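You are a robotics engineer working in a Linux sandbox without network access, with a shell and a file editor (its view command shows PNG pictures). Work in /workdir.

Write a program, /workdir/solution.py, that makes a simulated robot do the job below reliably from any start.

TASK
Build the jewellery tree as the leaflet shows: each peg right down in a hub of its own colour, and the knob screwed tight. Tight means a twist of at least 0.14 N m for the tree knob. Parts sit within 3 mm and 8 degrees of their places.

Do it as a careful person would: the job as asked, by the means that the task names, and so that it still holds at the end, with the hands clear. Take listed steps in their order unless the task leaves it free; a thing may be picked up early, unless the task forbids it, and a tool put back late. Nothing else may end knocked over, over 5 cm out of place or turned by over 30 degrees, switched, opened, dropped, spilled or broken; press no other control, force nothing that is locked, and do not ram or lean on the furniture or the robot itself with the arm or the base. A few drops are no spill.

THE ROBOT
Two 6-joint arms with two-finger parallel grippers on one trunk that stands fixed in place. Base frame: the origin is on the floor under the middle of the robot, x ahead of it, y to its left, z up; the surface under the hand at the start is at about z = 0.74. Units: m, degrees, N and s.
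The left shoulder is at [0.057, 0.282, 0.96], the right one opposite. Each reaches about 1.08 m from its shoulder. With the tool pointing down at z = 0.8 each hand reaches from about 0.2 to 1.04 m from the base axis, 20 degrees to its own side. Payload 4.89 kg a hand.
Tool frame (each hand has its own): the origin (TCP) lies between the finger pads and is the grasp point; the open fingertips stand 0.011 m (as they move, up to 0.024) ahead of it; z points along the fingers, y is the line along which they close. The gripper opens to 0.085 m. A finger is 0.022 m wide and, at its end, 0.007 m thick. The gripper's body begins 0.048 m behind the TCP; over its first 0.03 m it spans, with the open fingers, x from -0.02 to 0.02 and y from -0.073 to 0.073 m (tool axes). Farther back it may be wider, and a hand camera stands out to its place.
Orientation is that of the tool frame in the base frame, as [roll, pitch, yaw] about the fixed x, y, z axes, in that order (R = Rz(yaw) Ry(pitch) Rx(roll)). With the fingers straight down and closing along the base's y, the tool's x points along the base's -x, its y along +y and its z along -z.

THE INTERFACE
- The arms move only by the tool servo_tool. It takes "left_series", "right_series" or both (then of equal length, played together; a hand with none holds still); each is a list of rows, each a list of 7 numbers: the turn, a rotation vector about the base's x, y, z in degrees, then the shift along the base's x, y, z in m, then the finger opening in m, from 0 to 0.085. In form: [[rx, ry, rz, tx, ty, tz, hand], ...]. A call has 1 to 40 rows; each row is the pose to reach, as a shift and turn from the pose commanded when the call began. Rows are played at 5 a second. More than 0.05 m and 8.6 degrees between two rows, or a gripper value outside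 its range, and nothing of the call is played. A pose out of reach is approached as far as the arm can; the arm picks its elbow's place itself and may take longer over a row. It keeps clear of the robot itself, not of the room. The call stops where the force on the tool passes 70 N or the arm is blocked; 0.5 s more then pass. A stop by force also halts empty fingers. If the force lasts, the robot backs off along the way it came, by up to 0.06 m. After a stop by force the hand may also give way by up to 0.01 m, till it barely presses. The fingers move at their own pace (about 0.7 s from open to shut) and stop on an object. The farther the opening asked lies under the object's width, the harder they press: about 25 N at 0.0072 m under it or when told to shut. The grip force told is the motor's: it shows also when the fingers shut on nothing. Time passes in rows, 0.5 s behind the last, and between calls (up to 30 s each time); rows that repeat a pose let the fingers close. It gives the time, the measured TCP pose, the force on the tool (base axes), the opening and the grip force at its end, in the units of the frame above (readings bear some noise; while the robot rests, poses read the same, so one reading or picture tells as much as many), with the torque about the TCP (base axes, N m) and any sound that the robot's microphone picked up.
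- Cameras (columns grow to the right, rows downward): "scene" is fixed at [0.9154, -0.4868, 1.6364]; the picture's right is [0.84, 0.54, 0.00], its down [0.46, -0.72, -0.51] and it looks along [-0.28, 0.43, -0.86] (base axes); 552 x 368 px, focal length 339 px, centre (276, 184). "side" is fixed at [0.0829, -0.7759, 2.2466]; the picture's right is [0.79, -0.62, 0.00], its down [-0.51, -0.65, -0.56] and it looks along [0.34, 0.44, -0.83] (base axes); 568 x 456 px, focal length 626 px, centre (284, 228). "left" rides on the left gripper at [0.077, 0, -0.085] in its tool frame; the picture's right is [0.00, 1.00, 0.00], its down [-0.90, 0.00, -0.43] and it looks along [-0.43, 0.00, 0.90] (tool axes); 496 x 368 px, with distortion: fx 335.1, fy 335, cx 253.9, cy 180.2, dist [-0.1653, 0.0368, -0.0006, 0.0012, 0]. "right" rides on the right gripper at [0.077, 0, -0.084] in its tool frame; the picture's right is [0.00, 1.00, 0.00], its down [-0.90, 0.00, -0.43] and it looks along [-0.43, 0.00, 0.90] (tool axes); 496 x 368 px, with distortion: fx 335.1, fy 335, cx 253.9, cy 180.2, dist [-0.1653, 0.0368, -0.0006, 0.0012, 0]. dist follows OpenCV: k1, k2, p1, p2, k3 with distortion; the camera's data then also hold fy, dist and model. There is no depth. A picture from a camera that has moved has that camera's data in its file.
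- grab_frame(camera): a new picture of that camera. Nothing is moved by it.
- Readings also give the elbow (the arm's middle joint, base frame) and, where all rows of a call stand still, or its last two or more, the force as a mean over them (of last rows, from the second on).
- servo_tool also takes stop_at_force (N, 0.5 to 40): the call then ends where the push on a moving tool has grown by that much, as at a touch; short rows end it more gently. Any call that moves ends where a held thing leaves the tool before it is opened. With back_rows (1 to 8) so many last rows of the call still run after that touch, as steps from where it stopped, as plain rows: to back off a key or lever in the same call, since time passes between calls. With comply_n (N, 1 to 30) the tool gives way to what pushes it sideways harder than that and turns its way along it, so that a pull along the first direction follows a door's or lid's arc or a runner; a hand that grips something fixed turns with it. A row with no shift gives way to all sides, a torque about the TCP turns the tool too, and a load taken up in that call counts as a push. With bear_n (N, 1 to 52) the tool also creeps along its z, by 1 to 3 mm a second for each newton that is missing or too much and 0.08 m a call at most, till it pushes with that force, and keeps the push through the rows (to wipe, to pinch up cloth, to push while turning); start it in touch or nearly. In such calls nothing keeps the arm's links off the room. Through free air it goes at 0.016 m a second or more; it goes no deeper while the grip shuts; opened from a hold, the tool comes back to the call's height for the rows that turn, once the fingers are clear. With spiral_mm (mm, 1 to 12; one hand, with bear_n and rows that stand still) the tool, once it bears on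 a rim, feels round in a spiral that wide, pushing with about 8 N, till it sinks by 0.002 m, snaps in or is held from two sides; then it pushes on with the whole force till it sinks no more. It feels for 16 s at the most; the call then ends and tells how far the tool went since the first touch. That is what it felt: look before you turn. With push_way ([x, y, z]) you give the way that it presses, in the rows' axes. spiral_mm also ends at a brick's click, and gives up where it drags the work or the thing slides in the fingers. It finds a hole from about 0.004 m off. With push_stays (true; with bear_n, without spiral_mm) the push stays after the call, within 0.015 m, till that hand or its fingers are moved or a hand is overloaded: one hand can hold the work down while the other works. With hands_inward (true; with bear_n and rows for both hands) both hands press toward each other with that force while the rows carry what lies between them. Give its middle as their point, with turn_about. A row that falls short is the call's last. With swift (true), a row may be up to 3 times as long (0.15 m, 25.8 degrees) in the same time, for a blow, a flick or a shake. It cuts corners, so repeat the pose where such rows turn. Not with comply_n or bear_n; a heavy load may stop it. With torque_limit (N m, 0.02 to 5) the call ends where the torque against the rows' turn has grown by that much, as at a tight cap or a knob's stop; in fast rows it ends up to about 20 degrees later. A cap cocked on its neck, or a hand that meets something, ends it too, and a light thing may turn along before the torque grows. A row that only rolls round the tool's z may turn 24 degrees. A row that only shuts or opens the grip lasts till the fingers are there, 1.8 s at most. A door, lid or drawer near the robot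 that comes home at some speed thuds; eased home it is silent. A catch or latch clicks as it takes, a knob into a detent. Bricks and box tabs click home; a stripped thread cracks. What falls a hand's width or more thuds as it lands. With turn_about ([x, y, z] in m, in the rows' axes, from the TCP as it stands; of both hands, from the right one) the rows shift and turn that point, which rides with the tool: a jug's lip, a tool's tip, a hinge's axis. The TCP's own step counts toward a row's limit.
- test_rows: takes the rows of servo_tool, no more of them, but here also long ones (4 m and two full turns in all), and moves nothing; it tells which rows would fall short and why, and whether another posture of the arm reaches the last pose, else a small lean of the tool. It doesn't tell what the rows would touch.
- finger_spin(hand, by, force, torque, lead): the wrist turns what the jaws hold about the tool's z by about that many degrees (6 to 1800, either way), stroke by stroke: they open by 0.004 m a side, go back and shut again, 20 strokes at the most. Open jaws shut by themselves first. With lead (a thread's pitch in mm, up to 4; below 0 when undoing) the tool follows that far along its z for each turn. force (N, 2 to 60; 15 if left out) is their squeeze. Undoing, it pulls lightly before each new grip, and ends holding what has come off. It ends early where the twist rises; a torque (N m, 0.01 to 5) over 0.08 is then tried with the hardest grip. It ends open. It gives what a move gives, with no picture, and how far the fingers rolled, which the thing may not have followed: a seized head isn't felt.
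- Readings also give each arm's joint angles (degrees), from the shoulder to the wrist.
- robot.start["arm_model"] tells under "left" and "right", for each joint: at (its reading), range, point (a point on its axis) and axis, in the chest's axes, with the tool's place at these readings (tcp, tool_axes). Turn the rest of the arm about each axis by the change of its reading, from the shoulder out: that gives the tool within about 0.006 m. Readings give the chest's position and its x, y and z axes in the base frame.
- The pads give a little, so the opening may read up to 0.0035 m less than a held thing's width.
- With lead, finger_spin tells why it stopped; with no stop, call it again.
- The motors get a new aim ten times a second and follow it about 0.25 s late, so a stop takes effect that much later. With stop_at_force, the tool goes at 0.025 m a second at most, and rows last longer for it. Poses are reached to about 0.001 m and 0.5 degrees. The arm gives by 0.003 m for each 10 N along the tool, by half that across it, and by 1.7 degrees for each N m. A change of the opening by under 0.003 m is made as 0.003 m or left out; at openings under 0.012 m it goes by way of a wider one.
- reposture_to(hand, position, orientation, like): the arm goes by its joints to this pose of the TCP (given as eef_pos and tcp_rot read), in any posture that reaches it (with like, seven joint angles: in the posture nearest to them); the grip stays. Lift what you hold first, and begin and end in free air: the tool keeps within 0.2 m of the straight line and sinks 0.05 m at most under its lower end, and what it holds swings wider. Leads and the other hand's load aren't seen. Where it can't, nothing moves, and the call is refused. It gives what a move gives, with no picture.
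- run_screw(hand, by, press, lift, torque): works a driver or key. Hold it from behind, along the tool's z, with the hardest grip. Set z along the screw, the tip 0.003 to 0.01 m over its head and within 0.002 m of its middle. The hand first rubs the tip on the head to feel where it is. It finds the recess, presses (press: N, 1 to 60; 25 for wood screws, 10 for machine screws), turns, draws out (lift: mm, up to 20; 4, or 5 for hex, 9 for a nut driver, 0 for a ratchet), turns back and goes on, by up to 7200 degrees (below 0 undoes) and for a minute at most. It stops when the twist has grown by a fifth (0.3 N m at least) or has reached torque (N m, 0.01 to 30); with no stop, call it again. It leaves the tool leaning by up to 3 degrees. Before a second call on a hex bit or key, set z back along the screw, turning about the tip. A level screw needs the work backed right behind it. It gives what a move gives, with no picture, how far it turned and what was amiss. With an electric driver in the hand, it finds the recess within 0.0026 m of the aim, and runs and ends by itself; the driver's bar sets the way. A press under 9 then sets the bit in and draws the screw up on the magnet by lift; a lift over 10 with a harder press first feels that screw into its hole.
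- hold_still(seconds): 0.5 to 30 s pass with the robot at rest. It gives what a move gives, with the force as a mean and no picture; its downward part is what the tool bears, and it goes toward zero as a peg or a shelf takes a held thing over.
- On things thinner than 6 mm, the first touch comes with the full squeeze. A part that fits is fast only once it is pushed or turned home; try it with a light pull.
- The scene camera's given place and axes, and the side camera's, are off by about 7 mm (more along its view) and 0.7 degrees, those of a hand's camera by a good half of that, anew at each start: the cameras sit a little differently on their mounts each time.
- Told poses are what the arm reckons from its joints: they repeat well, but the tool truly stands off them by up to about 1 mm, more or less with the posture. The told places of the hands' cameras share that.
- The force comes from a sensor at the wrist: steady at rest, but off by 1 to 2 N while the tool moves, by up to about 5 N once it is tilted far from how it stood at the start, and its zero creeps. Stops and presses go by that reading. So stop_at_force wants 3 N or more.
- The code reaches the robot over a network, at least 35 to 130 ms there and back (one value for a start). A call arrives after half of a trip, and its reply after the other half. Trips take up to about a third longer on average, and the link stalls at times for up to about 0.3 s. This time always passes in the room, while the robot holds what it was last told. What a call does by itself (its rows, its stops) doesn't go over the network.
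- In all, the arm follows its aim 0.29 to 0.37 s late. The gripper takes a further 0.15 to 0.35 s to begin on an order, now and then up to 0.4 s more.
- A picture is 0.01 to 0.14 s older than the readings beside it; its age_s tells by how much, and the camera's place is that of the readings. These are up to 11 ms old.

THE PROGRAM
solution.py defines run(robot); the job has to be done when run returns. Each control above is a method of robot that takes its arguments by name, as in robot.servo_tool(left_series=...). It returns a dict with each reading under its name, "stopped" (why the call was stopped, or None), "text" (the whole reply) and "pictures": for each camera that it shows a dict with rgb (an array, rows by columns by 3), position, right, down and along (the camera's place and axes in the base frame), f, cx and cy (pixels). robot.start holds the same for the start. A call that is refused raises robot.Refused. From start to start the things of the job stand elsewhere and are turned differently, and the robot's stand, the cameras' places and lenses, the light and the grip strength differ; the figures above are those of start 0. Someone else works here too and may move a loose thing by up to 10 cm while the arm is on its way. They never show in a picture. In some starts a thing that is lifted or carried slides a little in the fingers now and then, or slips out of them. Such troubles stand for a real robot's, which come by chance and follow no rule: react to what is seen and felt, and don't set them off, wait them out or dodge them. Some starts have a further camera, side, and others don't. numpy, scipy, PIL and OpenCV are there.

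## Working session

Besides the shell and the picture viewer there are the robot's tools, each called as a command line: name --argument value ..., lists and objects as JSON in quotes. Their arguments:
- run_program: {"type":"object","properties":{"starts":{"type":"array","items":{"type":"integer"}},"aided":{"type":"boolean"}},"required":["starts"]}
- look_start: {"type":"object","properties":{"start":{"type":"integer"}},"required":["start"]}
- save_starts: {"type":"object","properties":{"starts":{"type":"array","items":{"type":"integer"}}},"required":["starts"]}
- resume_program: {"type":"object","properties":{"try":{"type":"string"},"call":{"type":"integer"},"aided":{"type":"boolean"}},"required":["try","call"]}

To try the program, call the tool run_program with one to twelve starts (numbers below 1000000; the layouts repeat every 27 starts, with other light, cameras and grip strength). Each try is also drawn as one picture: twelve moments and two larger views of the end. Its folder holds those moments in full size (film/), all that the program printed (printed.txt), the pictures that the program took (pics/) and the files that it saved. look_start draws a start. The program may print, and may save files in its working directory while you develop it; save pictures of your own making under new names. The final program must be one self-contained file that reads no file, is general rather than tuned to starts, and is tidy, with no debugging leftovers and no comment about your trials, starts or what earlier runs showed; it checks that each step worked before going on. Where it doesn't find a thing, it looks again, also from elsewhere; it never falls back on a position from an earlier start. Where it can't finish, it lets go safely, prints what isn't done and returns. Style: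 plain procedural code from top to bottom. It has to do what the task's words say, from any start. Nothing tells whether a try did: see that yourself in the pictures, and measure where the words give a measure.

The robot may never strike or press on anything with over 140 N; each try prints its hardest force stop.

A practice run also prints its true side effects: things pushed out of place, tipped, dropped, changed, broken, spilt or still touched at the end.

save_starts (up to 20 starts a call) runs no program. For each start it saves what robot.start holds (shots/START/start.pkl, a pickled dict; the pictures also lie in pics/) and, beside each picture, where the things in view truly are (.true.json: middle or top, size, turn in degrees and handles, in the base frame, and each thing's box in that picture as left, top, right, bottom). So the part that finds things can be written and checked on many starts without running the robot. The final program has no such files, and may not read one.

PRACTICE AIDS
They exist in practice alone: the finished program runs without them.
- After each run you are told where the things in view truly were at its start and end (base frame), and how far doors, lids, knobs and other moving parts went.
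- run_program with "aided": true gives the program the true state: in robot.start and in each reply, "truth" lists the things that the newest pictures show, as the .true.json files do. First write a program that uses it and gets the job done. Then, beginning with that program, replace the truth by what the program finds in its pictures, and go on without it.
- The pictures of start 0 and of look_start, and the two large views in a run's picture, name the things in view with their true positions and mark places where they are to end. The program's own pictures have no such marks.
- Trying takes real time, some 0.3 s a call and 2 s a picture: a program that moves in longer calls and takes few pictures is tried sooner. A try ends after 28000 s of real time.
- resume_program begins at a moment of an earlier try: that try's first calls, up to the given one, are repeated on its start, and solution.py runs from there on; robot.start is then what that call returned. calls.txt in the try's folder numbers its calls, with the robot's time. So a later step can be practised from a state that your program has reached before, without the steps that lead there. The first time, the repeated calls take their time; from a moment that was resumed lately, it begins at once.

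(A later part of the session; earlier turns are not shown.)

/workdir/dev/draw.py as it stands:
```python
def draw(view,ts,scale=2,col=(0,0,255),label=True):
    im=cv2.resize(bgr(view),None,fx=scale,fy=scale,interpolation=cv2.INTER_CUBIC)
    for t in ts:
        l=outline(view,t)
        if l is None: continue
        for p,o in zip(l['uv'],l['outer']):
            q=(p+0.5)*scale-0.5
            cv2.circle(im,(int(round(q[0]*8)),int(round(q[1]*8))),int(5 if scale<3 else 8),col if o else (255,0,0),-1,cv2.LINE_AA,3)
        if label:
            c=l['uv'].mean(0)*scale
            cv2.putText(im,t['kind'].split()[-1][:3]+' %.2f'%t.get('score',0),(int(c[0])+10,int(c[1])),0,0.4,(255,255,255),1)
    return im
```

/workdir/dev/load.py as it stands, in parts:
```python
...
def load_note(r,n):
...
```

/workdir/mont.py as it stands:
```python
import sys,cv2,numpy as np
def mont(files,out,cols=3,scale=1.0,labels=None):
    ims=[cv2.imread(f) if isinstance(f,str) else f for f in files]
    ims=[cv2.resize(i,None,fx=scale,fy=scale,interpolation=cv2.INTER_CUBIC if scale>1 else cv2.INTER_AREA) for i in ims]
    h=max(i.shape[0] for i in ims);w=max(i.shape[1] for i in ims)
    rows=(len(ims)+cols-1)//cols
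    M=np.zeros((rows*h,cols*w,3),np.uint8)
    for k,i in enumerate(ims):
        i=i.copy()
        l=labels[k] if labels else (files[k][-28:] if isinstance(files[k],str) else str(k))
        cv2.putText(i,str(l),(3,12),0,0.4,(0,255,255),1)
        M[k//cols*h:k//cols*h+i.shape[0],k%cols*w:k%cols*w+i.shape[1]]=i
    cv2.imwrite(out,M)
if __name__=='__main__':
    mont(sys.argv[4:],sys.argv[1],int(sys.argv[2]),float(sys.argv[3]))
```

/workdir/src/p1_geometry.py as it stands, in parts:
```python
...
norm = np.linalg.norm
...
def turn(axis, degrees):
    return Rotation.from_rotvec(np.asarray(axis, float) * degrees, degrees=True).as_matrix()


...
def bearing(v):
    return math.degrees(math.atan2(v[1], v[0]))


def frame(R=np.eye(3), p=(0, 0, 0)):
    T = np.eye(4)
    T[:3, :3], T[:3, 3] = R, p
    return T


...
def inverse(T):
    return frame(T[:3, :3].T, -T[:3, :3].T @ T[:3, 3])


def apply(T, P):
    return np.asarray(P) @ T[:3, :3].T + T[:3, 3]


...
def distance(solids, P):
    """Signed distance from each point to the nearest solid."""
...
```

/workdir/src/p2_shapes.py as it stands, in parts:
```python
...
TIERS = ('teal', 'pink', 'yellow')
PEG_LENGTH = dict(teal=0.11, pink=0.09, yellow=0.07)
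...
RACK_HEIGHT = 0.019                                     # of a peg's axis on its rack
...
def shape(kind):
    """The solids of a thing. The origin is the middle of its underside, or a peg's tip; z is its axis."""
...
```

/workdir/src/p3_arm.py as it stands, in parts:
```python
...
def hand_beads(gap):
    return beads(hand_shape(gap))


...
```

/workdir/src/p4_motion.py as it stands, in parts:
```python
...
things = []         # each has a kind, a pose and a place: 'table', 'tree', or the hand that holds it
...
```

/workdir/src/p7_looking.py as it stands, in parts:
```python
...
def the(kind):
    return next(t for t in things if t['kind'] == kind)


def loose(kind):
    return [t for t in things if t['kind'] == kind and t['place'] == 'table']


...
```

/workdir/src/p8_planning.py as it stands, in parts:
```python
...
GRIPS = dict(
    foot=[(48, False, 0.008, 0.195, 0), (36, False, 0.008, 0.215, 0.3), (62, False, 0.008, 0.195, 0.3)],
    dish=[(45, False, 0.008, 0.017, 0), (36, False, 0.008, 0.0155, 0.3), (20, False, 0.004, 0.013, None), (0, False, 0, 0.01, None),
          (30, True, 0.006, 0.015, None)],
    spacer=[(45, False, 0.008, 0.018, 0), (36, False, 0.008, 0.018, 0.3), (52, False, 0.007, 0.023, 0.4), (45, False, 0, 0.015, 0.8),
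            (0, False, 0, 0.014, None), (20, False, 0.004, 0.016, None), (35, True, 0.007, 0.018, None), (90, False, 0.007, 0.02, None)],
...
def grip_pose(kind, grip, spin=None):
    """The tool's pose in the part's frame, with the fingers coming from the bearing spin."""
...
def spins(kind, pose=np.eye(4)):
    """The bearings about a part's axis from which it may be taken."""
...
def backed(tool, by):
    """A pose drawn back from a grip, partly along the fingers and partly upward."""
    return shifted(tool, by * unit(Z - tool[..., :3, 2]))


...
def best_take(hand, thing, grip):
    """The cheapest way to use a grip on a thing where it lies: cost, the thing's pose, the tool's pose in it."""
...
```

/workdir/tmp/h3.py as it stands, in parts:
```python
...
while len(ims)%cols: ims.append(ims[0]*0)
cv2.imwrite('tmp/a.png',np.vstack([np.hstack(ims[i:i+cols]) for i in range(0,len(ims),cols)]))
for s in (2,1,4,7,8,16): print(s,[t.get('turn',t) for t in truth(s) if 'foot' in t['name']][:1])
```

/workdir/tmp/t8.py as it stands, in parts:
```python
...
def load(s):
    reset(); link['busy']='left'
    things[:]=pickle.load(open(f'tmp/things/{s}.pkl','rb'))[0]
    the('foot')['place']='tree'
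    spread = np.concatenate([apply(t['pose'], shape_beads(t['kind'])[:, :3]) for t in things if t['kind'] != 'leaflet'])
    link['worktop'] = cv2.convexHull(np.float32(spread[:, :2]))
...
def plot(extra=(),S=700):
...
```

run_program --starts '[10,14,15,17,18,20,21,23,25,26]'

```text
start 10: the program ran to its end; ended at 39 s after 24 calls; force stops 0; side effects: none; picture: runs/025_start10/film.png
truly, at the start (base frame, m): marble tree foot middle [0.612, -0.035, 0.874], turned 23.0 degrees; ring dish middle [0.572, 0.135, 0.752], turned -116.0 degrees; brass spacer middle [0.902, -0.047, 0.758], turned -45.0 degrees; teal tree peg middle [0.536, 0.396, 0.759], turned -57.0 degrees; teal tree peg middle [0.561, 0.359, 0.759], turned -57.0 degrees; teal tree peg middle [0.583, 0.326, 0.759], turned -57.0 degrees; teal tree peg middle [0.607, 0.289, 0.759], turned -57.0 degrees; teal tree hub middle [0.858, -0.13, 0.757], turned -37.0 degrees; brass spacer middle [0.969, -0.064, 0.758], turned 130.0 degrees; pink tree peg middle [0.776, 0.336, 0.759], turned -74.0 degrees; pink tree peg middle [0.788, 0.296, 0.759], turned -74.0 degrees; pink tree peg middle [0.8, 0.253, 0.759], turned -74.0 degrees; pink tree peg middle [0.812, 0.213, 0.759], turned -74.0 degrees; pink tree hub middle [0.755, -0.128, 0.757], turned -10.0 degrees; brass spacer middle [0.795, -0.284, 0.758], turned -91.0 degrees; yellow tree peg middle [0.564, -0.216, 0.759], turned -60.0 degrees
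truly, at the end (base frame, m): marble tree foot middle [0.612, -0.035, 0.874], turned 23.0 degrees; ring dish middle [0.572, 0.135, 0.752], turned -116.0 degrees; brass spacer middle [0.902, -0.047, 0.758], turned -45.0 degrees; teal tree peg middle [0.536, 0.396, 0.759], turned -57.0 degrees; teal tree peg middle [0.561, 0.359, 0.759], turned -57.0 degrees; teal tree peg middle [0.583, 0.326, 0.759], turned -57.0 degrees; teal tree peg middle [0.607, 0.289, 0.759], turned -57.0 degrees; teal tree hub middle [0.858, -0.13, 0.757], turned -37.0 degrees; brass spacer middle [0.969, -0.064, 0.758], turned 130.0 degrees; pink tree peg middle [0.776, 0.336, 0.759], turned -74.0 degrees; pink tree peg middle [0.788, 0.296, 0.759], turned -74.0 degrees; pink tree peg middle [0.8, 0.253, 0.759], turned -74.0 degrees; pink tree peg middle [0.812, 0.213, 0.759], turned -74.0 degrees; pink tree hub middle [0.755, -0.128, 0.757], turned -10.0 degrees; brass spacer middle [0.795, -0.284, 0.758], turned -91.0 degrees; yellow tree peg middle [0.564, -0.216, 0.759], turned -60.0 degrees

start 14: the program ran to its end; ended at 39 s after 24 calls; force stops 0; side effects: none; picture: runs/025_start14/film.png
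truly, at the start (base frame, m): marble tree foot middle [0.836, -0.042, 0.874], turned 98.0 degrees; ring dish middle [0.681, 0.066, 0.752], turned -6.0 degrees; brass spacer middle [0.579, -0.003, 0.758], turned 131.0 degrees; teal tree peg middle [0.695, 0.288, 0.759], turned -128.0 degrees; teal tree peg middle [0.668, 0.253, 0.759], turned -128.0 degrees; teal tree peg middle [0.643, 0.222, 0.759], turned -128.0 degrees; teal tree peg middle [0.616, 0.187, 0.759], turned -128.0 degrees; teal tree hub middle [0.681, -0.147, 0.757], turned -52.0 degrees; brass spacer middle [0.67, -0.025, 0.758], turned -17.0 degrees; pink tree peg middle [0.864, 0.314, 0.759], turned -99.0 degrees; pink tree peg middle [0.857, 0.273, 0.759], turned -99.0 degrees; pink tree peg middle [0.85, 0.229, 0.759], turned -99.0 degrees; pink tree peg middle [0.843, 0.188, 0.759], turned -99.0 degrees; pink tree hub middle [0.809, -0.205, 0.757], turned 82.0 degrees; brass spacer middle [0.949, -0.089, 0.758], turned -162.0 degrees; yellow tree peg middle [0.642, -0.268, 0.759], turned -86.0 degrees
truly, at the end (base frame, m): marble tree foot middle [0.836, -0.042, 0.874], turned 98.0 degrees; ring dish middle [0.681, 0.066, 0.752], turned -6.0 degrees; brass spacer middle [0.579, -0.003, 0.758], turned 131.0 degrees; teal tree peg middle [0.695, 0.288, 0.759], turned -128.0 degrees; teal tree peg middle [0.668, 0.253, 0.759], turned -128.0 degrees; teal tree peg middle [0.643, 0.222, 0.759], turned -128.0 degrees; teal tree peg middle [0.616, 0.187, 0.759], turned -128.0 degrees; teal tree hub middle [0.681, -0.147, 0.757], turned -52.0 degrees; brass spacer middle [0.67, -0.025, 0.758], turned -17.0 degrees; pink tree peg middle [0.864, 0.314, 0.759], turned -99.0 degrees; pink tree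 peg middle [0.857, 0.273, 0.759], turned -99.0 degrees; pink tree peg middle [0.85, 0.229, 0.759], turned -99.0 degrees; pink tree peg middle [0.843, 0.188, 0.759], turned -99.0 degrees; pink tree hub middle [0.809, -0.205, 0.757], turned 82.0 degrees; brass spacer middle [0.949, -0.089, 0.758], turned -162.0 degrees; yellow tree peg middle [0.642, -0.268, 0.759], turned -86.0 degrees

start 15: the program ran to its end; ended at 39 s after 24 calls; force stops 0; side effects: none; picture: runs/025_start15/film.png
truly, at the start (base frame, m): marble tree foot middle [0.542, 0.051, 0.874], turned -100.0 degrees; ring dish middle [0.463, 0.218, 0.752], turned 176.0 degrees; brass spacer middle [0.673, 0.291, 0.758], turned 118.0 degrees; teal tree peg middle [0.522, 0.447, 0.759], turned -99.0 degrees; teal tree peg middle [0.515, 0.404, 0.759], turned -99.0 degrees; teal tree peg middle [0.509, 0.364, 0.759], turned -99.0 degrees; teal tree peg middle [0.503, 0.321, 0.759], turned -99.0 degrees; teal tree hub middle [0.615, -0.143, 0.757], turned -94.0 degrees; brass spacer middle [0.805, 0.123, 0.758], turned -105.0 degrees; pink tree peg middle [0.762, 0.482, 0.759], turned -103.0 degrees; pink tree peg middle [0.753, 0.441, 0.759], turned -103.0 degrees; pink tree peg middle [0.743, 0.398, 0.759], turned -103.0 degrees; pink tree peg middle [0.733, 0.357, 0.759], turned -103.0 degrees; pink tree hub middle [0.73, -0.129, 0.757], turned 99.0 degrees; brass spacer middle [0.773, -0.216, 0.758], turned -102.0 degrees; yellow tree peg middle [0.492, -0.176, 0.759], turned -67.0 degrees
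truly, at the end (base frame, m): marble tree foot middle [0.542, 0.051, 0.874], turned -100.0 degrees; ring dish middle [0.463, 0.218, 0.752], turned 176.0 degrees; brass spacer middle [0.673, 0.291, 0.758], turned 118.0 degrees; teal tree peg middle [0.522, 0.447, 0.759], turned -99.0 degrees; teal tree peg middle [0.515, 0.404, 0.759], turned -99.0 degrees; teal tree peg middle [0.509, 0.364, 0.759], turned -99.0 degrees; teal tree peg middle [0.503, 0.321, 0.759], turned -99.0 degrees; teal tree hub middle [0.615, -0.143, 0.757], turned -94.0 degrees; brass spacer middle [0.805, 0.123, 0.758], turned -105.0 degrees; pink tree peg middle [0.762, 0.482, 0.759], turned -103.0 degrees; pink tree peg middle [0.753, 0.441, 0.759], turned -103.0 degrees; pink tree peg middle [0.743, 0.398, 0.759], turned -103.0 degrees; pink tree peg middle [0.733, 0.357, 0.759], turned -103.0 degrees; pink tree hub middle [0.73, -0.129, 0.757], turned 99.0 degrees; brass spacer middle [0.773, -0.216, 0.758], turned -102.0 degrees; yellow tree peg middle [0.492, -0.176, 0.759], turned -67.0 degrees

start 17: the program ran to its end; ended at 37 s after 24 calls; force stops 0; side effects: none; picture: runs/025_start17/film.png
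truly, at the start (base frame, m): marble tree foot middle [0.684, 0.049, 0.874], turned -24.0 degrees; ring dish middle [0.602, 0.228, 0.752], turned 9.0 degrees; brass spacer middle [0.657, -0.363, 0.758], turned -110.0 degrees; teal tree peg middle [0.623, 0.5, 0.759], turned -105.0 degrees; teal tree peg middle [0.612, 0.457, 0.759], turned -105.0 degrees; teal tree peg middle [0.601, 0.418, 0.759], turned -105.0 degrees; teal tree peg middle [0.59, 0.376, 0.759], turned -105.0 degrees; teal tree hub middle [0.95, -0.012, 0.757], turned 122.0 degrees; brass spacer middle [0.866, 0.145, 0.758], turned -78.0 degrees; pink tree peg middle [0.848, 0.419, 0.759], turned -69.0 degrees; pink tree peg middle [0.863, 0.379, 0.759], turned -69.0 degrees; pink tree peg middle [0.879, 0.338, 0.759], turned -69.0 degrees; pink tree peg middle [0.894, 0.299, 0.759], turned -69.0 degrees; pink tree hub middle [0.858, -0.171, 0.757], turned 122.0 degrees; brass spacer middle [0.72, 0.189, 0.758], turned 106.0 degrees; yellow tree peg middle [0.736, -0.179, 0.759], turned -105.0 degrees
truly, at the end (base frame, m): marble tree foot middle [0.684, 0.049, 0.874], turned -24.0 degrees; ring dish middle [0.602, 0.228, 0.752], turned 9.0 degrees; brass spacer middle [0.657, -0.363, 0.758], turned -110.0 degrees; teal tree peg middle [0.623, 0.5, 0.759], turned -105.0 degrees; teal tree peg middle [0.612, 0.457, 0.759], turned -105.0 degrees; teal tree peg middle [0.601, 0.418, 0.759], turned -105.0 degrees; teal tree peg middle [0.59, 0.376, 0.759], turned -105.0 degrees; teal tree hub middle [0.95, -0.012, 0.757], turned 122.0 degrees; brass spacer middle [0.866, 0.145, 0.758], turned -78.0 degrees; pink tree peg middle [0.848, 0.419, 0.759], turned -69.0 degrees; pink tree peg middle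 [0.863, 0.379, 0.759], turned -69.0 degrees; pink tree peg middle [0.879, 0.338, 0.759], turned -69.0 degrees; pink tree peg middle [0.894, 0.299, 0.759], turned -69.0 degrees; pink tree hub middle [0.858, -0.171, 0.757], turned 122.0 degrees; brass spacer middle [0.72, 0.189, 0.758], turned 106.0 degrees; yellow tree peg middle [0.736, -0.179, 0.759], turned -105.0 degrees

start 18: the program ran to its end; ended at 40 s after 24 calls; force stops 0; side effects: none; picture: runs/025_start18/film.png
truly, at the start (base frame, m): marble tree foot middle [0.706, -0.029, 0.874], turned -69.0 degrees; ring dish middle [0.543, 0.037, 0.752], turned 15.0 degrees; brass spacer middle [0.857, 0.031, 0.758], turned 60.0 degrees; teal tree peg middle [0.567, 0.381, 0.759], turned -76.0 degrees; teal tree peg middle [0.577, 0.338, 0.759], turned -76.0 degrees; teal tree peg middle [0.587, 0.299, 0.759], turned -76.0 degrees; teal tree peg middle [0.597, 0.256, 0.759], turned -76.0 degrees; teal tree hub middle [0.752, -0.209, 0.757], turned 49.0 degrees; brass spacer middle [0.566, -0.133, 0.758], turned 46.0 degrees; pink tree peg middle [0.714, 0.376, 0.759], turned -71.0 degrees; pink tree peg middle [0.728, 0.336, 0.759], turned -71.0 degrees; pink tree peg middle [0.742, 0.294, 0.759], turned -71.0 degrees; pink tree peg middle [0.755, 0.254, 0.759], turned -71.0 degrees; pink tree hub middle [0.853, -0.266, 0.757], turned 37.0 degrees; brass spacer middle [0.591, 0.13, 0.758], turned -86.0 degrees; yellow tree peg middle [0.527, -0.261, 0.759], turned -92.0 degrees
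truly, at the end (base frame, m): marble tree foot middle [0.706, -0.029, 0.874], turned -69.0 degrees; ring dish middle [0.543, 0.037, 0.752], turned 15.0 degrees; brass spacer middle [0.857, 0.031, 0.758], turned 60.0 degrees; teal tree peg middle [0.567, 0.381, 0.759], turned -76.0 degrees; teal tree peg middle [0.577, 0.338, 0.759], turned -76.0 degrees; teal tree peg middle [0.587, 0.299, 0.759], turned -76.0 degrees; teal tree peg middle [0.597, 0.256, 0.759], turned -76.0 degrees; teal tree hub middle [0.752, -0.209, 0.757], turned 49.0 degrees; brass spacer middle [0.566, -0.133, 0.758], turned 46.0 degrees; pink tree peg middle [0.714, 0.376, 0.759], turned -71.0 degrees; pink tree peg middle [0.728, 0.336, 0.759], turned -71.0 degrees; pink tree peg middle [0.742, 0.294, 0.759], turned -71.0 degrees; pink tree peg middle [0.755, 0.254, 0.759], turned -71.0 degrees; pink tree hub middle [0.853, -0.266, 0.757], turned 37.0 degrees; brass spacer middle [0.591, 0.13, 0.758], turned -86.0 degrees; yellow tree peg middle [0.527, -0.261, 0.759], turned -92.0 degrees

start 20: the program ran to its end; ended at 38 s after 24 calls; force stops 0; side effects: none; picture: runs/025_start20/film.png
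truly, at the start (base frame, m): marble tree foot middle [0.759, -0.13, 0.874], turned -103.0 degrees; ring dish middle [0.615, 0.025, 0.752], turned 90.0 degrees; brass spacer middle [0.544, -0.235, 0.758], turned 179.0 degrees; teal tree peg middle [0.66, 0.291, 0.759], turned -112.0 degrees; teal tree peg middle [0.643, 0.25, 0.759], turned -112.0 degrees; teal tree peg middle [0.628, 0.213, 0.759], turned -112.0 degrees; teal tree peg middle [0.612, 0.172, 0.759], turned -112.0 degrees; teal tree hub middle [0.91, -0.225, 0.757], turned 17.0 degrees; brass spacer middle [0.587, -0.196, 0.758], turned -152.0 degrees; pink tree peg middle [0.779, 0.273, 0.759], turned -70.0 degrees; pink tree peg middle [0.793, 0.234, 0.759], turned -70.0 degrees; pink tree peg middle [0.808, 0.192, 0.759], turned -70.0 degrees; pink tree peg middle [0.822, 0.153, 0.759], turned -70.0 degrees; pink tree hub middle [0.834, -0.374, 0.757], turned 100.0 degrees; brass spacer middle [0.991, -0.119, 0.758], turned -62.0 degrees; yellow tree peg middle [0.613, -0.372, 0.759], turned -62.0 degrees
truly, at the end (base frame, m): marble tree foot middle [0.759, -0.13, 0.874], turned -103.0 degrees; ring dish middle [0.615, 0.025, 0.752], turned 90.0 degrees; brass spacer middle [0.544, -0.235, 0.758], turned 179.0 degrees; teal tree peg middle [0.66, 0.291, 0.759], turned -112.0 degrees; teal tree peg middle [0.643, 0.25, 0.759], turned -112.0 degrees; teal tree peg middle [0.628, 0.213, 0.759], turned -112.0 degrees; teal tree peg middle [0.612, 0.172, 0.759], turned -112.0 degrees; teal tree hub middle [0.91, -0.225, 0.757], turned 17.0 degrees; brass spacer middle [0.587, -0.196, 0.758], turned -152.0 degrees; pink tree peg middle [0.779, 0.273, 0.759], turned -70.0 degrees; pink tree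 peg middle [0.793, 0.234, 0.759], turned -70.0 degrees; pink tree peg middle [0.808, 0.192, 0.759], turned -70.0 degrees; pink tree peg middle [0.822, 0.153, 0.759], turned -70.0 degrees; pink tree hub middle [0.834, -0.374, 0.757], turned 100.0 degrees; brass spacer middle [0.991, -0.119, 0.758], turned -62.0 degrees; yellow tree peg middle [0.613, -0.372, 0.759], turned -62.0 degrees

start 21: the program ran to its end; ended at 37 s after 24 calls; force stops 0; side effects: none; picture: runs/025_start21/film.png
truly, at the start (base frame, m): marble tree foot middle [0.69, 0.031, 0.874], turned -74.0 degrees; ring dish middle [0.512, 0.193, 0.752], turned -14.0 degrees; brass spacer middle [0.544, 0.043, 0.758], turned 124.0 degrees; teal tree peg middle [0.542, 0.443, 0.759], turned -117.0 degrees; teal tree peg middle [0.522, 0.403, 0.759], turned -117.0 degrees; teal tree peg middle [0.504, 0.368, 0.759], turned -117.0 degrees; teal tree peg middle [0.484, 0.328, 0.759], turned -117.0 degrees; teal tree hub middle [0.484, -0.061, 0.757], turned 20.0 degrees; brass spacer middle [0.681, 0.232, 0.758], turned -107.0 degrees; pink tree peg middle [0.751, 0.416, 0.759], turned -99.0 degrees; pink tree peg middle [0.744, 0.374, 0.759], turned -99.0 degrees; pink tree peg middle [0.737, 0.331, 0.759], turned -99.0 degrees; pink tree peg middle [0.73, 0.289, 0.759], turned -99.0 degrees; pink tree hub middle [0.711, -0.166, 0.757], turned 156.0 degrees; brass spacer middle [0.782, -0.244, 0.758], turned -118.0 degrees; yellow tree peg middle [0.568, -0.214, 0.759], turned -79.0 degrees
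truly, at the end (base frame, m): marble tree foot middle [0.69, 0.031, 0.874], turned -74.0 degrees; ring dish middle [0.512, 0.193, 0.752], turned -14.0 degrees; brass spacer middle [0.544, 0.043, 0.758], turned 124.0 degrees; teal tree peg middle [0.542, 0.443, 0.759], turned -117.0 degrees; teal tree peg middle [0.522, 0.403, 0.759], turned -117.0 degrees; teal tree peg middle [0.504, 0.368, 0.759], turned -117.0 degrees; teal tree peg middle [0.484, 0.328, 0.759], turned -117.0 degrees; teal tree hub middle [0.484, -0.061, 0.757], turned 20.0 degrees; brass spacer middle [0.681, 0.232, 0.758], turned -107.0 degrees; pink tree peg middle [0.751, 0.416, 0.759], turned -99.0 degrees; pink tree peg middle [0.744, 0.374, 0.759], turned -99.0 degrees; pink tree peg middle [0.737, 0.331, 0.759], turned -99.0 degrees; pink tree peg middle [0.73, 0.289, 0.759], turned -99.0 degrees; pink tree hub middle [0.711, -0.166, 0.757], turned 156.0 degrees; brass spacer middle [0.782, -0.244, 0.758], turned -118.0 degrees; yellow tree peg middle [0.568, -0.214, 0.759], turned -79.0 degrees

start 23: the program ran to its end; ended at 38 s after 24 calls; force stops 0; side effects: none; picture: runs/025_start23/film.png
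truly, at the start (base frame, m): marble tree foot middle [0.711, -0.09, 0.874], turned -87.0 degrees; ring dish middle [0.552, 0.006, 0.752], turned 100.0 degrees; brass spacer middle [0.746, -0.448, 0.758], turned 59.0 degrees; teal tree peg middle [0.576, 0.306, 0.759], turned -73.0 degrees; teal tree peg middle [0.589, 0.264, 0.759], turned -73.0 degrees; teal tree peg middle [0.601, 0.226, 0.759], turned -73.0 degrees; teal tree peg middle [0.614, 0.184, 0.759], turned -73.0 degrees; teal tree hub middle [0.643, -0.232, 0.757], turned 145.0 degrees; brass spacer middle [0.59, -0.156, 0.758], turned 69.0 degrees; pink tree peg middle [0.762, 0.272, 0.759], turned -81.0 degrees; pink tree peg middle [0.768, 0.23, 0.759], turned -81.0 degrees; pink tree peg middle [0.775, 0.186, 0.759], turned -81.0 degrees; pink tree peg middle [0.782, 0.145, 0.759], turned -81.0 degrees; pink tree hub middle [0.783, -0.37, 0.757], turned 128.0 degrees; brass spacer middle [0.512, -0.111, 0.758], turned -14.0 degrees; yellow tree peg middle [0.566, -0.345, 0.759], turned -83.0 degrees
truly, at the end (base frame, m): marble tree foot middle [0.711, -0.09, 0.874], turned -87.0 degrees; ring dish middle [0.552, 0.006, 0.752], turned 100.0 degrees; brass spacer middle [0.746, -0.448, 0.758], turned 59.0 degrees; teal tree peg middle [0.576, 0.306, 0.759], turned -73.0 degrees; teal tree peg middle [0.589, 0.264, 0.759], turned -73.0 degrees; teal tree peg middle [0.601, 0.226, 0.759], turned -73.0 degrees; teal tree peg middle [0.614, 0.184, 0.759], turned -73.0 degrees; teal tree hub middle [0.643, -0.232, 0.757], turned 145.0 degrees; brass spacer middle [0.59, -0.156, 0.758], turned 69.0 degrees; pink tree peg middle [0.762, 0.272, 0.759], turned -81.0 degrees; pink tree peg middle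 [0.768, 0.23, 0.759], turned -81.0 degrees; pink tree peg middle [0.775, 0.186, 0.759], turned -81.0 degrees; pink tree peg middle [0.782, 0.145, 0.759], turned -81.0 degrees; pink tree hub middle [0.783, -0.37, 0.757], turned 128.0 degrees; brass spacer middle [0.512, -0.111, 0.758], turned -14.0 degrees; yellow tree peg middle [0.566, -0.345, 0.759], turned -83.0 degrees

start 25: the program ran to its end; ended at 38 s after 24 calls; force stops 0; side effects: none; picture: runs/025_start25/film.png
truly, at the start (base frame, m): marble tree foot middle [0.677, 0.047, 0.874], turned -95.0 degrees; ring dish middle [0.518, 0.128, 0.752], turned 34.0 degrees; brass spacer middle [0.608, -0.132, 0.758], turned 146.0 degrees; teal tree peg middle [0.571, 0.362, 0.759], turned -74.0 degrees; teal tree peg middle [0.583, 0.319, 0.759], turned -74.0 degrees; teal tree peg middle [0.594, 0.281, 0.759], turned -74.0 degrees; teal tree peg middle [0.606, 0.239, 0.759], turned -74.0 degrees; teal tree hub middle [0.777, -0.079, 0.757], turned -177.0 degrees; brass spacer middle [0.496, 0.011, 0.758], turned 55.0 degrees; pink tree peg middle [0.754, 0.429, 0.759], turned -85.0 degrees; pink tree peg middle [0.757, 0.387, 0.759], turned -85.0 degrees; pink tree peg middle [0.761, 0.343, 0.759], turned -85.0 degrees; pink tree peg middle [0.765, 0.301, 0.759], turned -85.0 degrees; pink tree hub middle [0.705, -0.182, 0.757], turned -80.0 degrees; brass spacer middle [0.527, -0.052, 0.758], turned 114.0 degrees; yellow tree peg middle [0.567, -0.235, 0.759], turned -71.0 degrees
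truly, at the end (base frame, m): marble tree foot middle [0.677, 0.047, 0.874], turned -95.0 degrees; ring dish middle [0.518, 0.128, 0.752], turned 34.0 degrees; brass spacer middle [0.608, -0.132, 0.758], turned 146.0 degrees; teal tree peg middle [0.571, 0.362, 0.759], turned -74.0 degrees; teal tree peg middle [0.583, 0.319, 0.759], turned -74.0 degrees; teal tree peg middle [0.594, 0.281, 0.759], turned -74.0 degrees; teal tree peg middle [0.606, 0.239, 0.759], turned -74.0 degrees; teal tree hub middle [0.777, -0.079, 0.757], turned -177.0 degrees; brass spacer middle [0.496, 0.011, 0.758], turned 55.0 degrees; pink tree peg middle [0.754, 0.429, 0.759], turned -85.0 degrees; pink tree peg middle [0.757, 0.387, 0.759], turned -85.0 degrees; pink tree peg middle [0.761, 0.343, 0.759], turned -85.0 degrees; pink tree peg middle [0.765, 0.301, 0.759], turned -85.0 degrees; pink tree hub middle [0.705, -0.182, 0.757], turned -80.0 degrees; brass spacer middle [0.527, -0.052, 0.758], turned 114.0 degrees; yellow tree peg middle [0.567, -0.235, 0.759], turned -71.0 degrees

start 26: the program ran to its end; ended at 37 s after 24 calls; force stops 0; side effects: none; picture: runs/025_start26/film.png
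truly, at the start (base frame, m): marble tree foot middle [0.811, -0.044, 0.874], turned -93.0 degrees; ring dish middle [0.654, 0.02, 0.752], turned 31.0 degrees; brass spacer middle [0.935, -0.054, 0.758], turned 122.0 degrees; teal tree peg middle [0.643, 0.302, 0.759], turned -94.0 degrees; teal tree peg middle [0.64, 0.258, 0.759], turned -94.0 degrees; teal tree peg middle [0.638, 0.219, 0.759], turned -94.0 degrees; teal tree peg middle [0.635, 0.174, 0.759], turned -94.0 degrees; teal tree hub middle [0.901, -0.191, 0.757], turned -125.0 degrees; brass spacer middle [0.976, -0.181, 0.758], turned -110.0 degrees; pink tree peg middle [0.785, 0.309, 0.759], turned -53.0 degrees; pink tree peg middle [0.81, 0.276, 0.759], turned -53.0 degrees; pink tree peg middle [0.837, 0.24, 0.759], turned -53.0 degrees; pink tree peg middle [0.862, 0.207, 0.759], turned -53.0 degrees; pink tree hub middle [0.925, -0.307, 0.757], turned 132.0 degrees; brass spacer middle [0.888, 0.091, 0.758], turned 152.0 degrees; yellow tree peg middle [0.65, -0.304, 0.759], turned -103.0 degrees
truly, at the end (base frame, m): marble tree foot middle [0.811, -0.044, 0.874], turned -93.0 degrees; ring dish middle [0.654, 0.02, 0.752], turned 31.0 degrees; brass spacer middle [0.935, -0.054, 0.758], turned 122.0 degrees; teal tree peg middle [0.643, 0.302, 0.759], turned -94.0 degrees; teal tree peg middle [0.64, 0.258, 0.759], turned -94.0 degrees; teal tree peg middle [0.638, 0.219, 0.759], turned -94.0 degrees; teal tree peg middle [0.635, 0.174, 0.759], turned -94.0 degrees; teal tree hub middle [0.901, -0.191, 0.757], turned -125.0 degrees; brass spacer middle [0.976, -0.181, 0.758], turned -110.0 degrees; pink tree peg middle [0.785, 0.309, 0.759], turned -53.0 degrees; pink tree peg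 middle [0.81, 0.276, 0.759], turned -53.0 degrees; pink tree peg middle [0.837, 0.24, 0.759], turned -53.0 degrees; pink tree peg middle [0.862, 0.207, 0.759], turned -53.0 degrees; pink tree hub middle [0.925, -0.307, 0.757], turned 132.0 degrees; brass spacer middle [0.888, 0.091, 0.758], turned 152.0 degrees; yellow tree peg middle [0.65, -0.304, 0.759], turned -103.0 degrees
```

```bash
cd /workdir; cat runs/025_*/log.txt; python - <<'EOF'
exec(open('dev/load.py').read())
for s in (10,14,15,17,18,20,21,23,25,26):
    load_note(f'025_start{s}',1); pickle.dump(([dict(t) for t in things],),open(f'tmp/things/{s}.pkl','wb'))
EOF
cat tmp/t8.py
```

```text
things 38.8 38.3 (0.77 0.78 0.81 0.83) #001
things 38.7 38.07 (0.81 0.84 0.84 0.88) #001
things 38.9 30.29 (0.81 0.82 0.83 0.83) #001
things 37.1 35.89 (0.75 0.77 0.77 0.79) #001
things 39.7 34.38 (0.8 0.82 0.83 0.84) #001
things 37.8 34.38 (0.73 0.76 0.77 0.8) #001
things 37.3 30.05 (0.8 0.81 0.82 0.83) #001
things 38 32.85 (0.64 0.67 0.85 0.85) #001
things 37.5 33.54 (0.83 0.86 0.86 0.88) #001
things 36.9 37.8 (0.78 0.83 0.84 0.86) #001
src=open('dev/dry.py').read(); exec(src[:src.index('for s in ([int')])
def load(s):
    reset(); link['busy']='left'
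    things[:]=pickle.load(open(f'tmp/things/{s}.pkl','rb'))[0]
    the('foot')['place']='tree'
    spread = np.concatenate([apply(t['pose'], shape_beads(t['kind'])[:, :3]) for t in things if t['kind'] != 'leaflet'])
    link['worktop'] = cv2.convexHull(np.float32(spread[:, :2]))
COL=dict(teal=(160,160,0),pink=(180,105,255),yellow=(0,215,255),dish=(0,140,190),spacer=(0,100,140),knob=(120,170,220),foot=(200,200,200),leaflet=(230,230,230))
def plot(extra=(),S=700):
    im=np.full((int(0.85*S),int(1.4*S),3),60,np.uint8)
    px=lambda p:(int((0.7-p[1])*S),int((1.2-p[0])*S))
    B=[]
    for t in things:
        b=shape_beads(t['kind']); P=apply(t['pose'],b[:,:3]); c=(70,100,130) if 'rack' in t['kind'] else COL[t['kind'].split()[0]]
        if t['kind']=='leaflet': b=b[b[:,3]==0]; P=apply(t['pose'],b[:,:3]); cv2.polylines(im,[cv2.convexHull(np.int32([px(p) for p in P]))],True,c); continue
        B+=[(p[2],p,r,c) for p,r in zip(P,b[:,3])]
    for T,gap in extra:
        b=hand_beads(gap); B+=[(p[2],p,r,(20,20,20)) for p,r in zip(apply(T,b[:,:3]),b[:,3])]
    for _,p,r,c in sorted(B,key=lambda q:q[0]): cv2.circle(im,px(p),max(1,int(r*S)),c,-1)
    cv2.polylines(im,[np.int32([px(p) for p in link['worktop'][:,0]])],True,(0,255,0))
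    for x in (0.4,0.6,0.8,1.0): cv2.putText(im,str(x),px((x,0.69)),0,0.4,(255,255,255))
    return im
```

```bash
cd /workdir && cat > tmp/t9.py <<'EOF'
exec(open('tmp/t8.py').read())
ims=[]
for s in range(27):
    load(s); im=plot(S=330)[20:,10:-40]; cv2.putText(im,str(s),(200,14),0,0.5,(255,255,255)); ims.append(im)
while len(ims)%5: ims.append(ims[0]*0)
cv2.imwrite('tmp/a.png',np.vstack([np.hstack(ims[i:i+5]) for i in range(0,len(ims),5)]))
EOF
python tmp/t9.py
```

```text
(no output)
```

View /workdir/tmp/a.png

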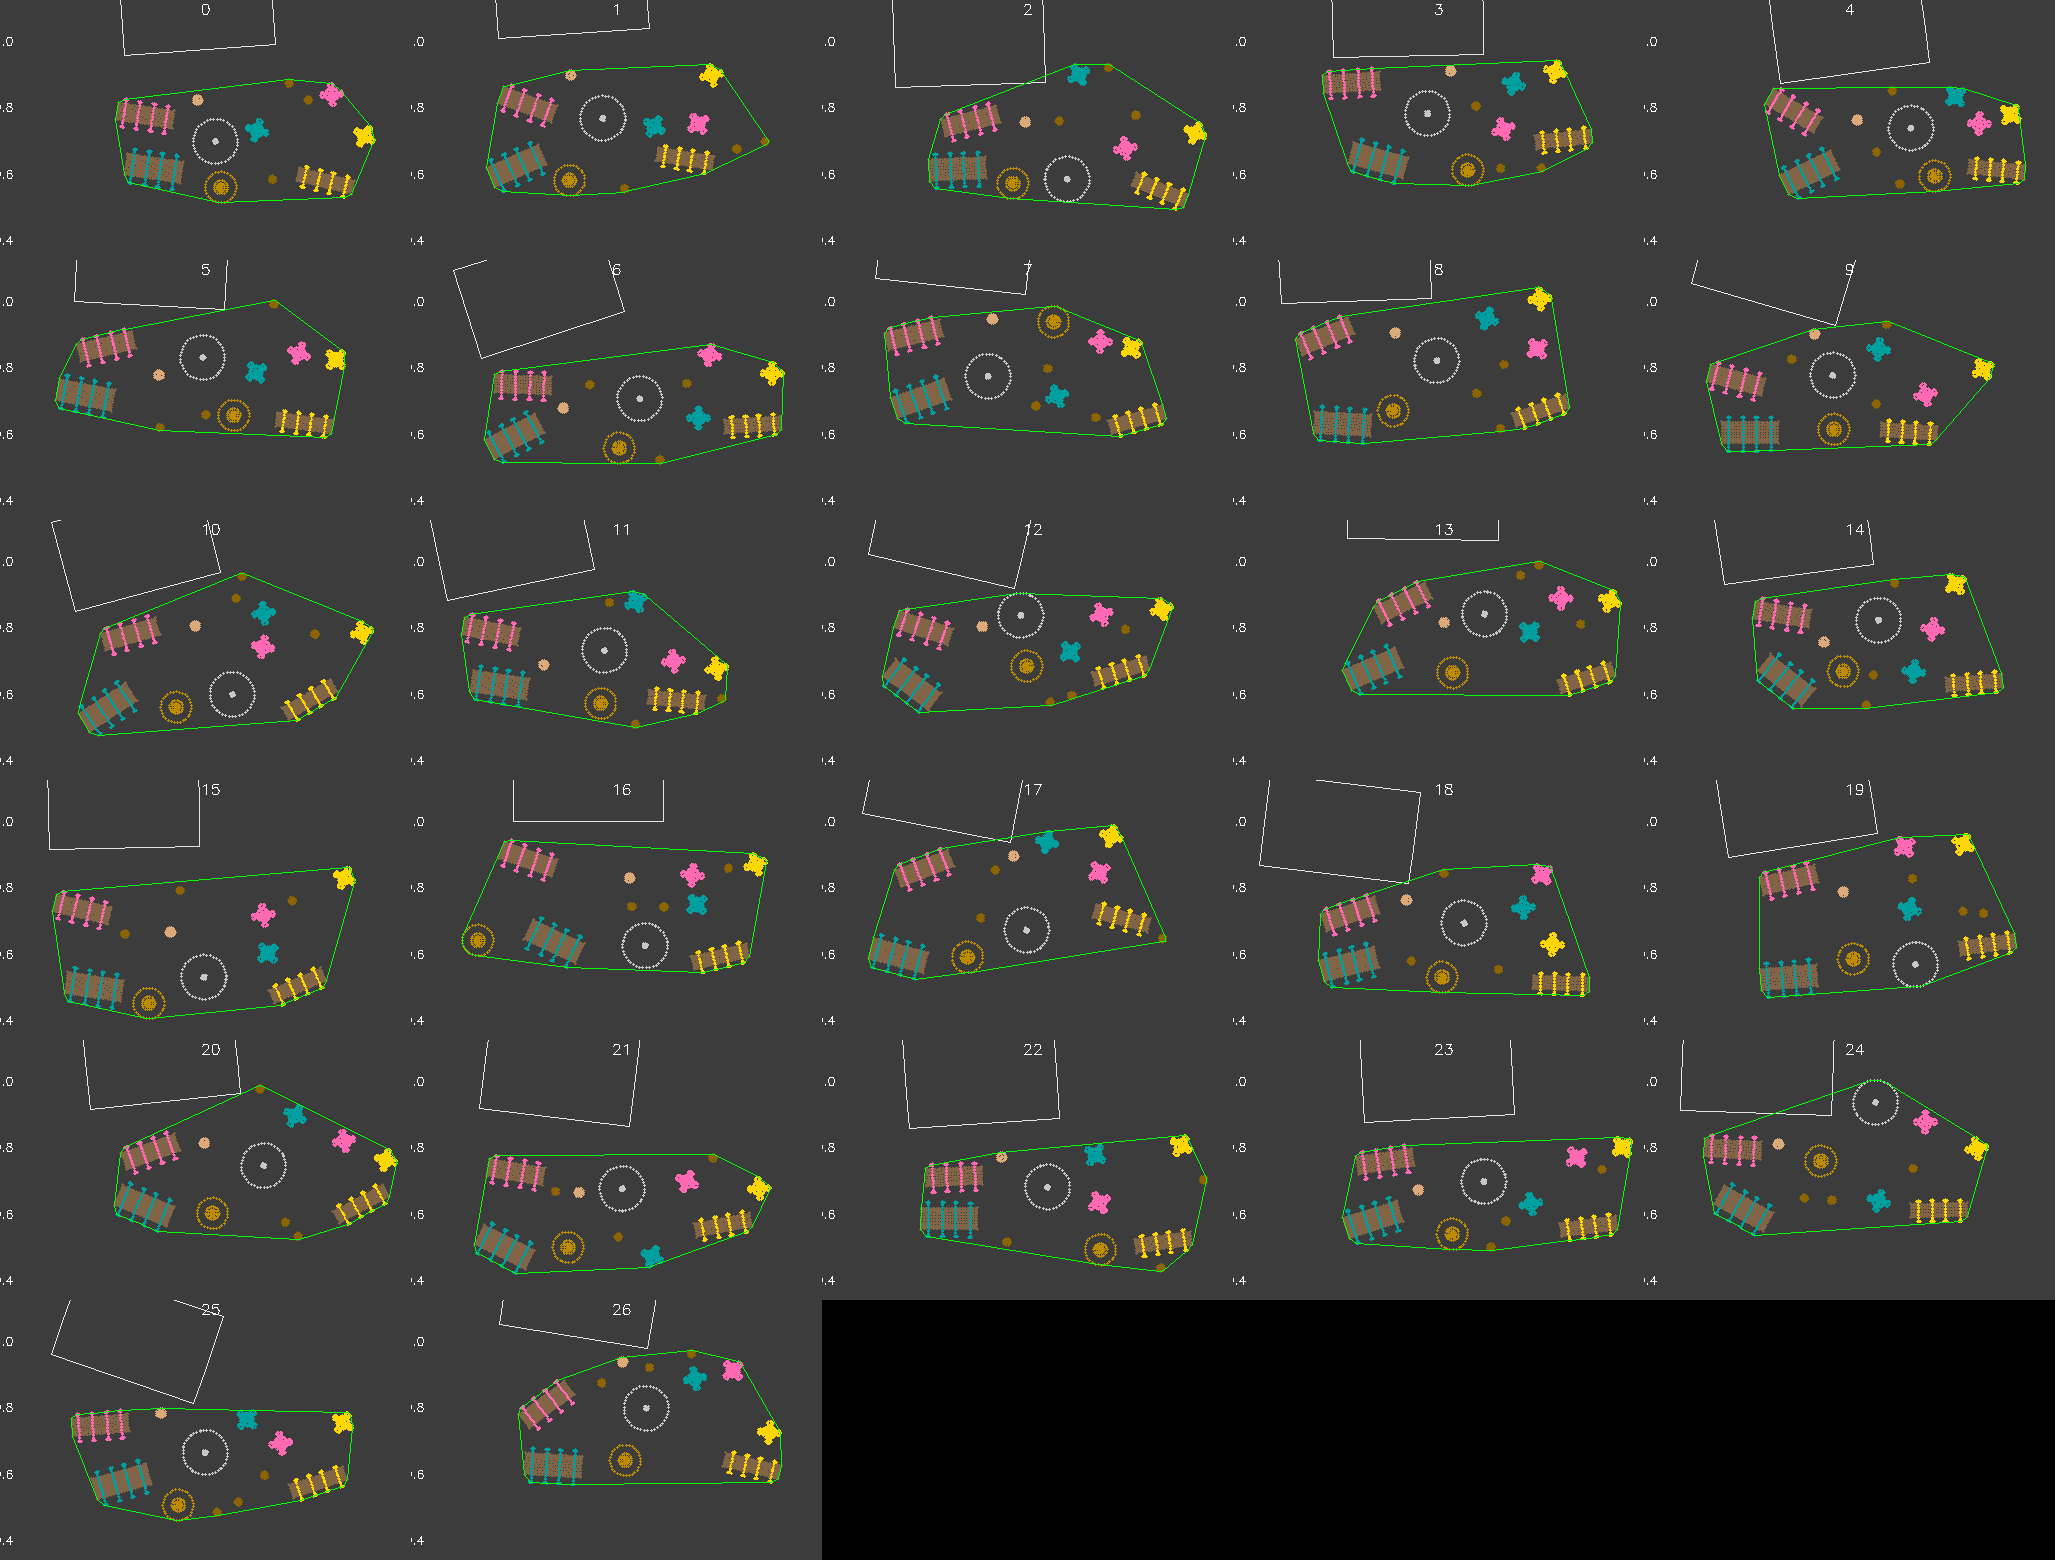

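```bash
cd /workdir && cat > tmp/t10.py <<'EOF'
exec(open('tmp/t8.py').read())
# clearance between hand and rack for peg grips, by tilt / reach / along
load(4)
for c in TIERS:
    peg=loose(c+' peg')[1]; rack=the(c+' rack')
    print(c,'peg in rack',(inverse(rack['pose'])@peg['pose'])[:3,3]*1000)
    P=frame(turn(Y,90),(-PEG_LENGTH[c]/2,0.02,RACK_HEIGHT))
    for tilt in (41,48,57,66,75,90):
        out=[]
        for reach in (-0.001,0.0006,0.002,0.004,0.006):
            best=(-1,0)
            for along in np.arange(-0.012,0.006,0.001):
                T=P@grip_pose(c+' peg',(tilt,True,reach,along,0),0 if False else spins(c+' peg',P)[0])
                d=1
                for gap in (0.01,0.028):
                    b=hand_beads(gap); r=b[:,3]+0.06*(norm(b[:,:3],axis=1)-0.035).clip(0,0.12)
                    for by in (0,0.012):
                        d=min(d,(distance(shape(c+' rack'),apply(backed(T,by),b[:,:3]))-r).min())
                best=max(best,(d,along))
            out.append('%.1f@%.0f'%(best[0]*1000,best[1]*1000))
        print('  ',tilt,out)
EOF
python tmp/t10.py
```

```text
teal peg in rack [-55.061  19.815  18.97 ]
   41 ['6.7@-6', '5.1@-5', '3.7@-5', '1.7@-4', '-0.3@-3']
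   48 ['7.6@-4', '6.0@-3', '4.6@-2', '2.6@-2', '0.6@-1']
   57 ['9.0@-3', '7.4@-2', '6.0@-1', '4.0@0', '2.0@1']
   66 ['10.1@-2', '8.9@-2', '7.5@-1', '5.5@1', '3.5@2']
   75 ['9.9@-1', '9.3@-1', '9.1@-1', '7.2@0', '5.2@2']
   90 ['9.8@0', '9.7@0', '9.7@0', '9.7@0', '8.0@1']
pink peg in rack [-44.969  22.17   19.011]
   41 ['6.3@-9', '5.1@-9', '3.7@-9', '1.7@-8', '-0.3@-7']
   48 ['7.0@-7', '5.8@-7', '4.6@-7', '2.6@-6', '0.6@-5']
   57 ['7.1@-5', '5.9@-4', '5.0@-4', '3.7@-4', '2.0@-4']
   66 ['6.4@-3', '5.5@-2', '4.9@-2', '4.2@-2', '3.3@-2']
   75 ['6.0@-1', '5.2@-1', '4.8@-1', '4.7@-1', '4.2@-1']
   90 ['5.4@0', '5.3@0', '5.3@0', '5.3@0', '5.3@0']
yellow peg in rack [-35.026 -63.598  18.989]
   41 ['3.0@-9', '1.8@-9', '1.0@-9', '-0.3@-9', '-1.7@-10']
   48 ['3.9@-7', '2.7@-7', '1.7@-7', '0.5@-7', '-1.0@-6']
   57 ['4.3@-6', '3.1@-6', '2.1@-5', '0.5@-4', '-0.7@-5']
   66 ['4.0@-4', '2.7@-3', '1.9@-3', '0.5@-3', '-0.4@-2']
   75 ['3.3@-3', '2.2@-2', '0.9@-1', '0.3@-1', '-0.1@-1']
   90 ['1.3@0', '0.9@0', '0.9@0', '0.9@0', '0.9@0']
```

```bash
cd /workdir && cat > tmp/t11.py <<'EOF'
exec(open('tmp/t8.py').read())
np.set_printoptions(precision=1)
for s in range(27):
    load(s); things[:]=[t for t in things if 'rack' in t['kind'] or 'peg' in t['kind'] or t['kind']=='leaflet']
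    out=[]
    for c,hand in (('teal','left'),('pink','left'),('yellow','right')):
        rack=the(c+' rack')
        out.append(' '.join('%.1f'%best_take(hand,p,GRIPS['peg'][0])[0] for p in loose(c+' peg')))
    print(s,' | '.join(out),np.array([(inverse(rack['pose'])@p['pose'])[0,3]*1000+35 for p in loose('yellow peg')]),'%.0f'%bearing(rack['pose'][:3,0]))
EOF
python tmp/t11.py
```

```text
0 1.3 1.5 1.5 1.3 | inf inf inf inf | inf 1.6 inf inf [ 0.1 -0.  -0.1  0.1] -13
1 0.9 1.1 1.0 1.2 | inf inf inf inf | 1.4 1.2 inf 1.3 [-0.1  0.1 -0.1 -0.2] -9
2 1.2 1.4 1.3 1.5 | inf inf inf inf | 1.4 inf inf inf [-0.  -0.2  0.  -0.1] -22
3 1.2 1.4 1.1 1.3 | inf inf inf inf | inf inf inf inf [-0.1 -0.2 -0.2 -0.1] 6
4 0.8 0.7 0.6 0.6 | inf inf inf inf | inf inf inf inf [-0.1 -0.  -0.1  0.2] -6
5 1.3 1.4 1.4 1.3 | inf inf inf inf | inf 1.5 inf inf [-0. -0.  0. -0.] -8
6 0.9 1.1 1.0 0.9 | inf inf inf inf | inf inf inf 1.5 [ 0.1 -0.  -0.2  0.2] 4
7 1.6 1.3 1.3 1.6 | inf inf inf inf | 1.3 1.5 inf inf [-0.1 -0.  -0.2 -0.2] 16
8 1.1 1.5 1.3 1.2 | inf inf inf inf | 1.4 1.3 1.6 inf [ 0.   0.  -0.1  0. ] 20
9 1.1 1.5 1.4 1.3 | inf inf inf inf | 1.6 inf 1.4 1.3 [-0.1 -0.1 -0.2  0.1] -3
10 0.9 0.8 0.9 1.0 | inf inf inf inf | 0.9 1.2 1.0 1.3 [-0.4 -0.1 -0.2 -0. ] 31
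11 1.0 1.1 1.0 0.9 | inf inf inf inf | 1.5 inf 1.1 1.3 [-0.   0.2 -0.1 -0.1] -6
12 0.6 0.4 0.5 0.5 | inf inf inf inf | 1.5 inf inf inf [ 0.  0. -0.  0.] 17
13 0.8 1.0 0.9 0.9 | inf inf inf inf | 1.3 0.9 1.1 1.0 [ 0.2 -0.1 -0.1  0. ] 18
14 0.9 0.7 0.8 0.6 | inf inf inf inf | inf inf inf inf [ 0.1 -0.1 -0.3 -0.2] 4
15 1.1 0.9 0.9 1.0 | 1.6 1.9 1.6 inf | 1.5 1.3 inf inf [-0.4 -0.3 -0.3 -0.6] 23
16 1.1 1.0 0.9 0.9 | inf inf inf inf | 1.5 inf inf inf [ 0.1  0.1 -0.1 -0.1] 13
17 0.8 0.7 0.9 0.9 | inf inf inf inf | 1.5 inf 1.6 inf [-0.  -0.1 -0.  -0.2] -15
18 1.0 1.3 1.1 1.4 | inf 1.3 inf inf | inf inf inf inf [-0.2 -0.   0.1  0. ] -2
19 1.1 1.0 1.4 1.3 | inf inf inf inf | inf 1.3 1.5 inf [ 0.1 -0.  -0.2  0.2] 8
20 1.2 1.1 1.0 1.0 | inf inf inf inf | 0.7 0.7 0.6 0.8 [-0.5 -0.3  0.  -0.4] 28
21 0.9 0.6 0.8 0.6 | inf 2.1 inf 2.0 | inf inf inf 1.6 [-0.1 -0.1 -0.1  0.1] 11
22 1.3 1.5 1.4 1.3 | inf 1.8 1.6 2.1 | 1.2 inf inf 1.5 [-0.1 -0.   0.1  0.1] 8
23 0.9 1.0 0.9 1.1 | inf inf inf inf | 1.3 inf 1.2 1.5 [-0.1 -0.5  0.1 -0.2] 7
24 0.6 0.8 0.7 0.6 | inf inf inf inf | inf inf inf inf [-0.2  0.   0.1  0.1] 1
25 1.0 1.2 1.3 1.1 | inf inf inf inf | 1.4 1.5 1.2 inf [-0.3 -0.  -0.3 -0.2] 19
26 1.3 1.4 1.4 1.5 | inf inf 1.7 1.3 | inf inf inf inf [ 0.1 -0.2  0.1  0. ] -13
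```

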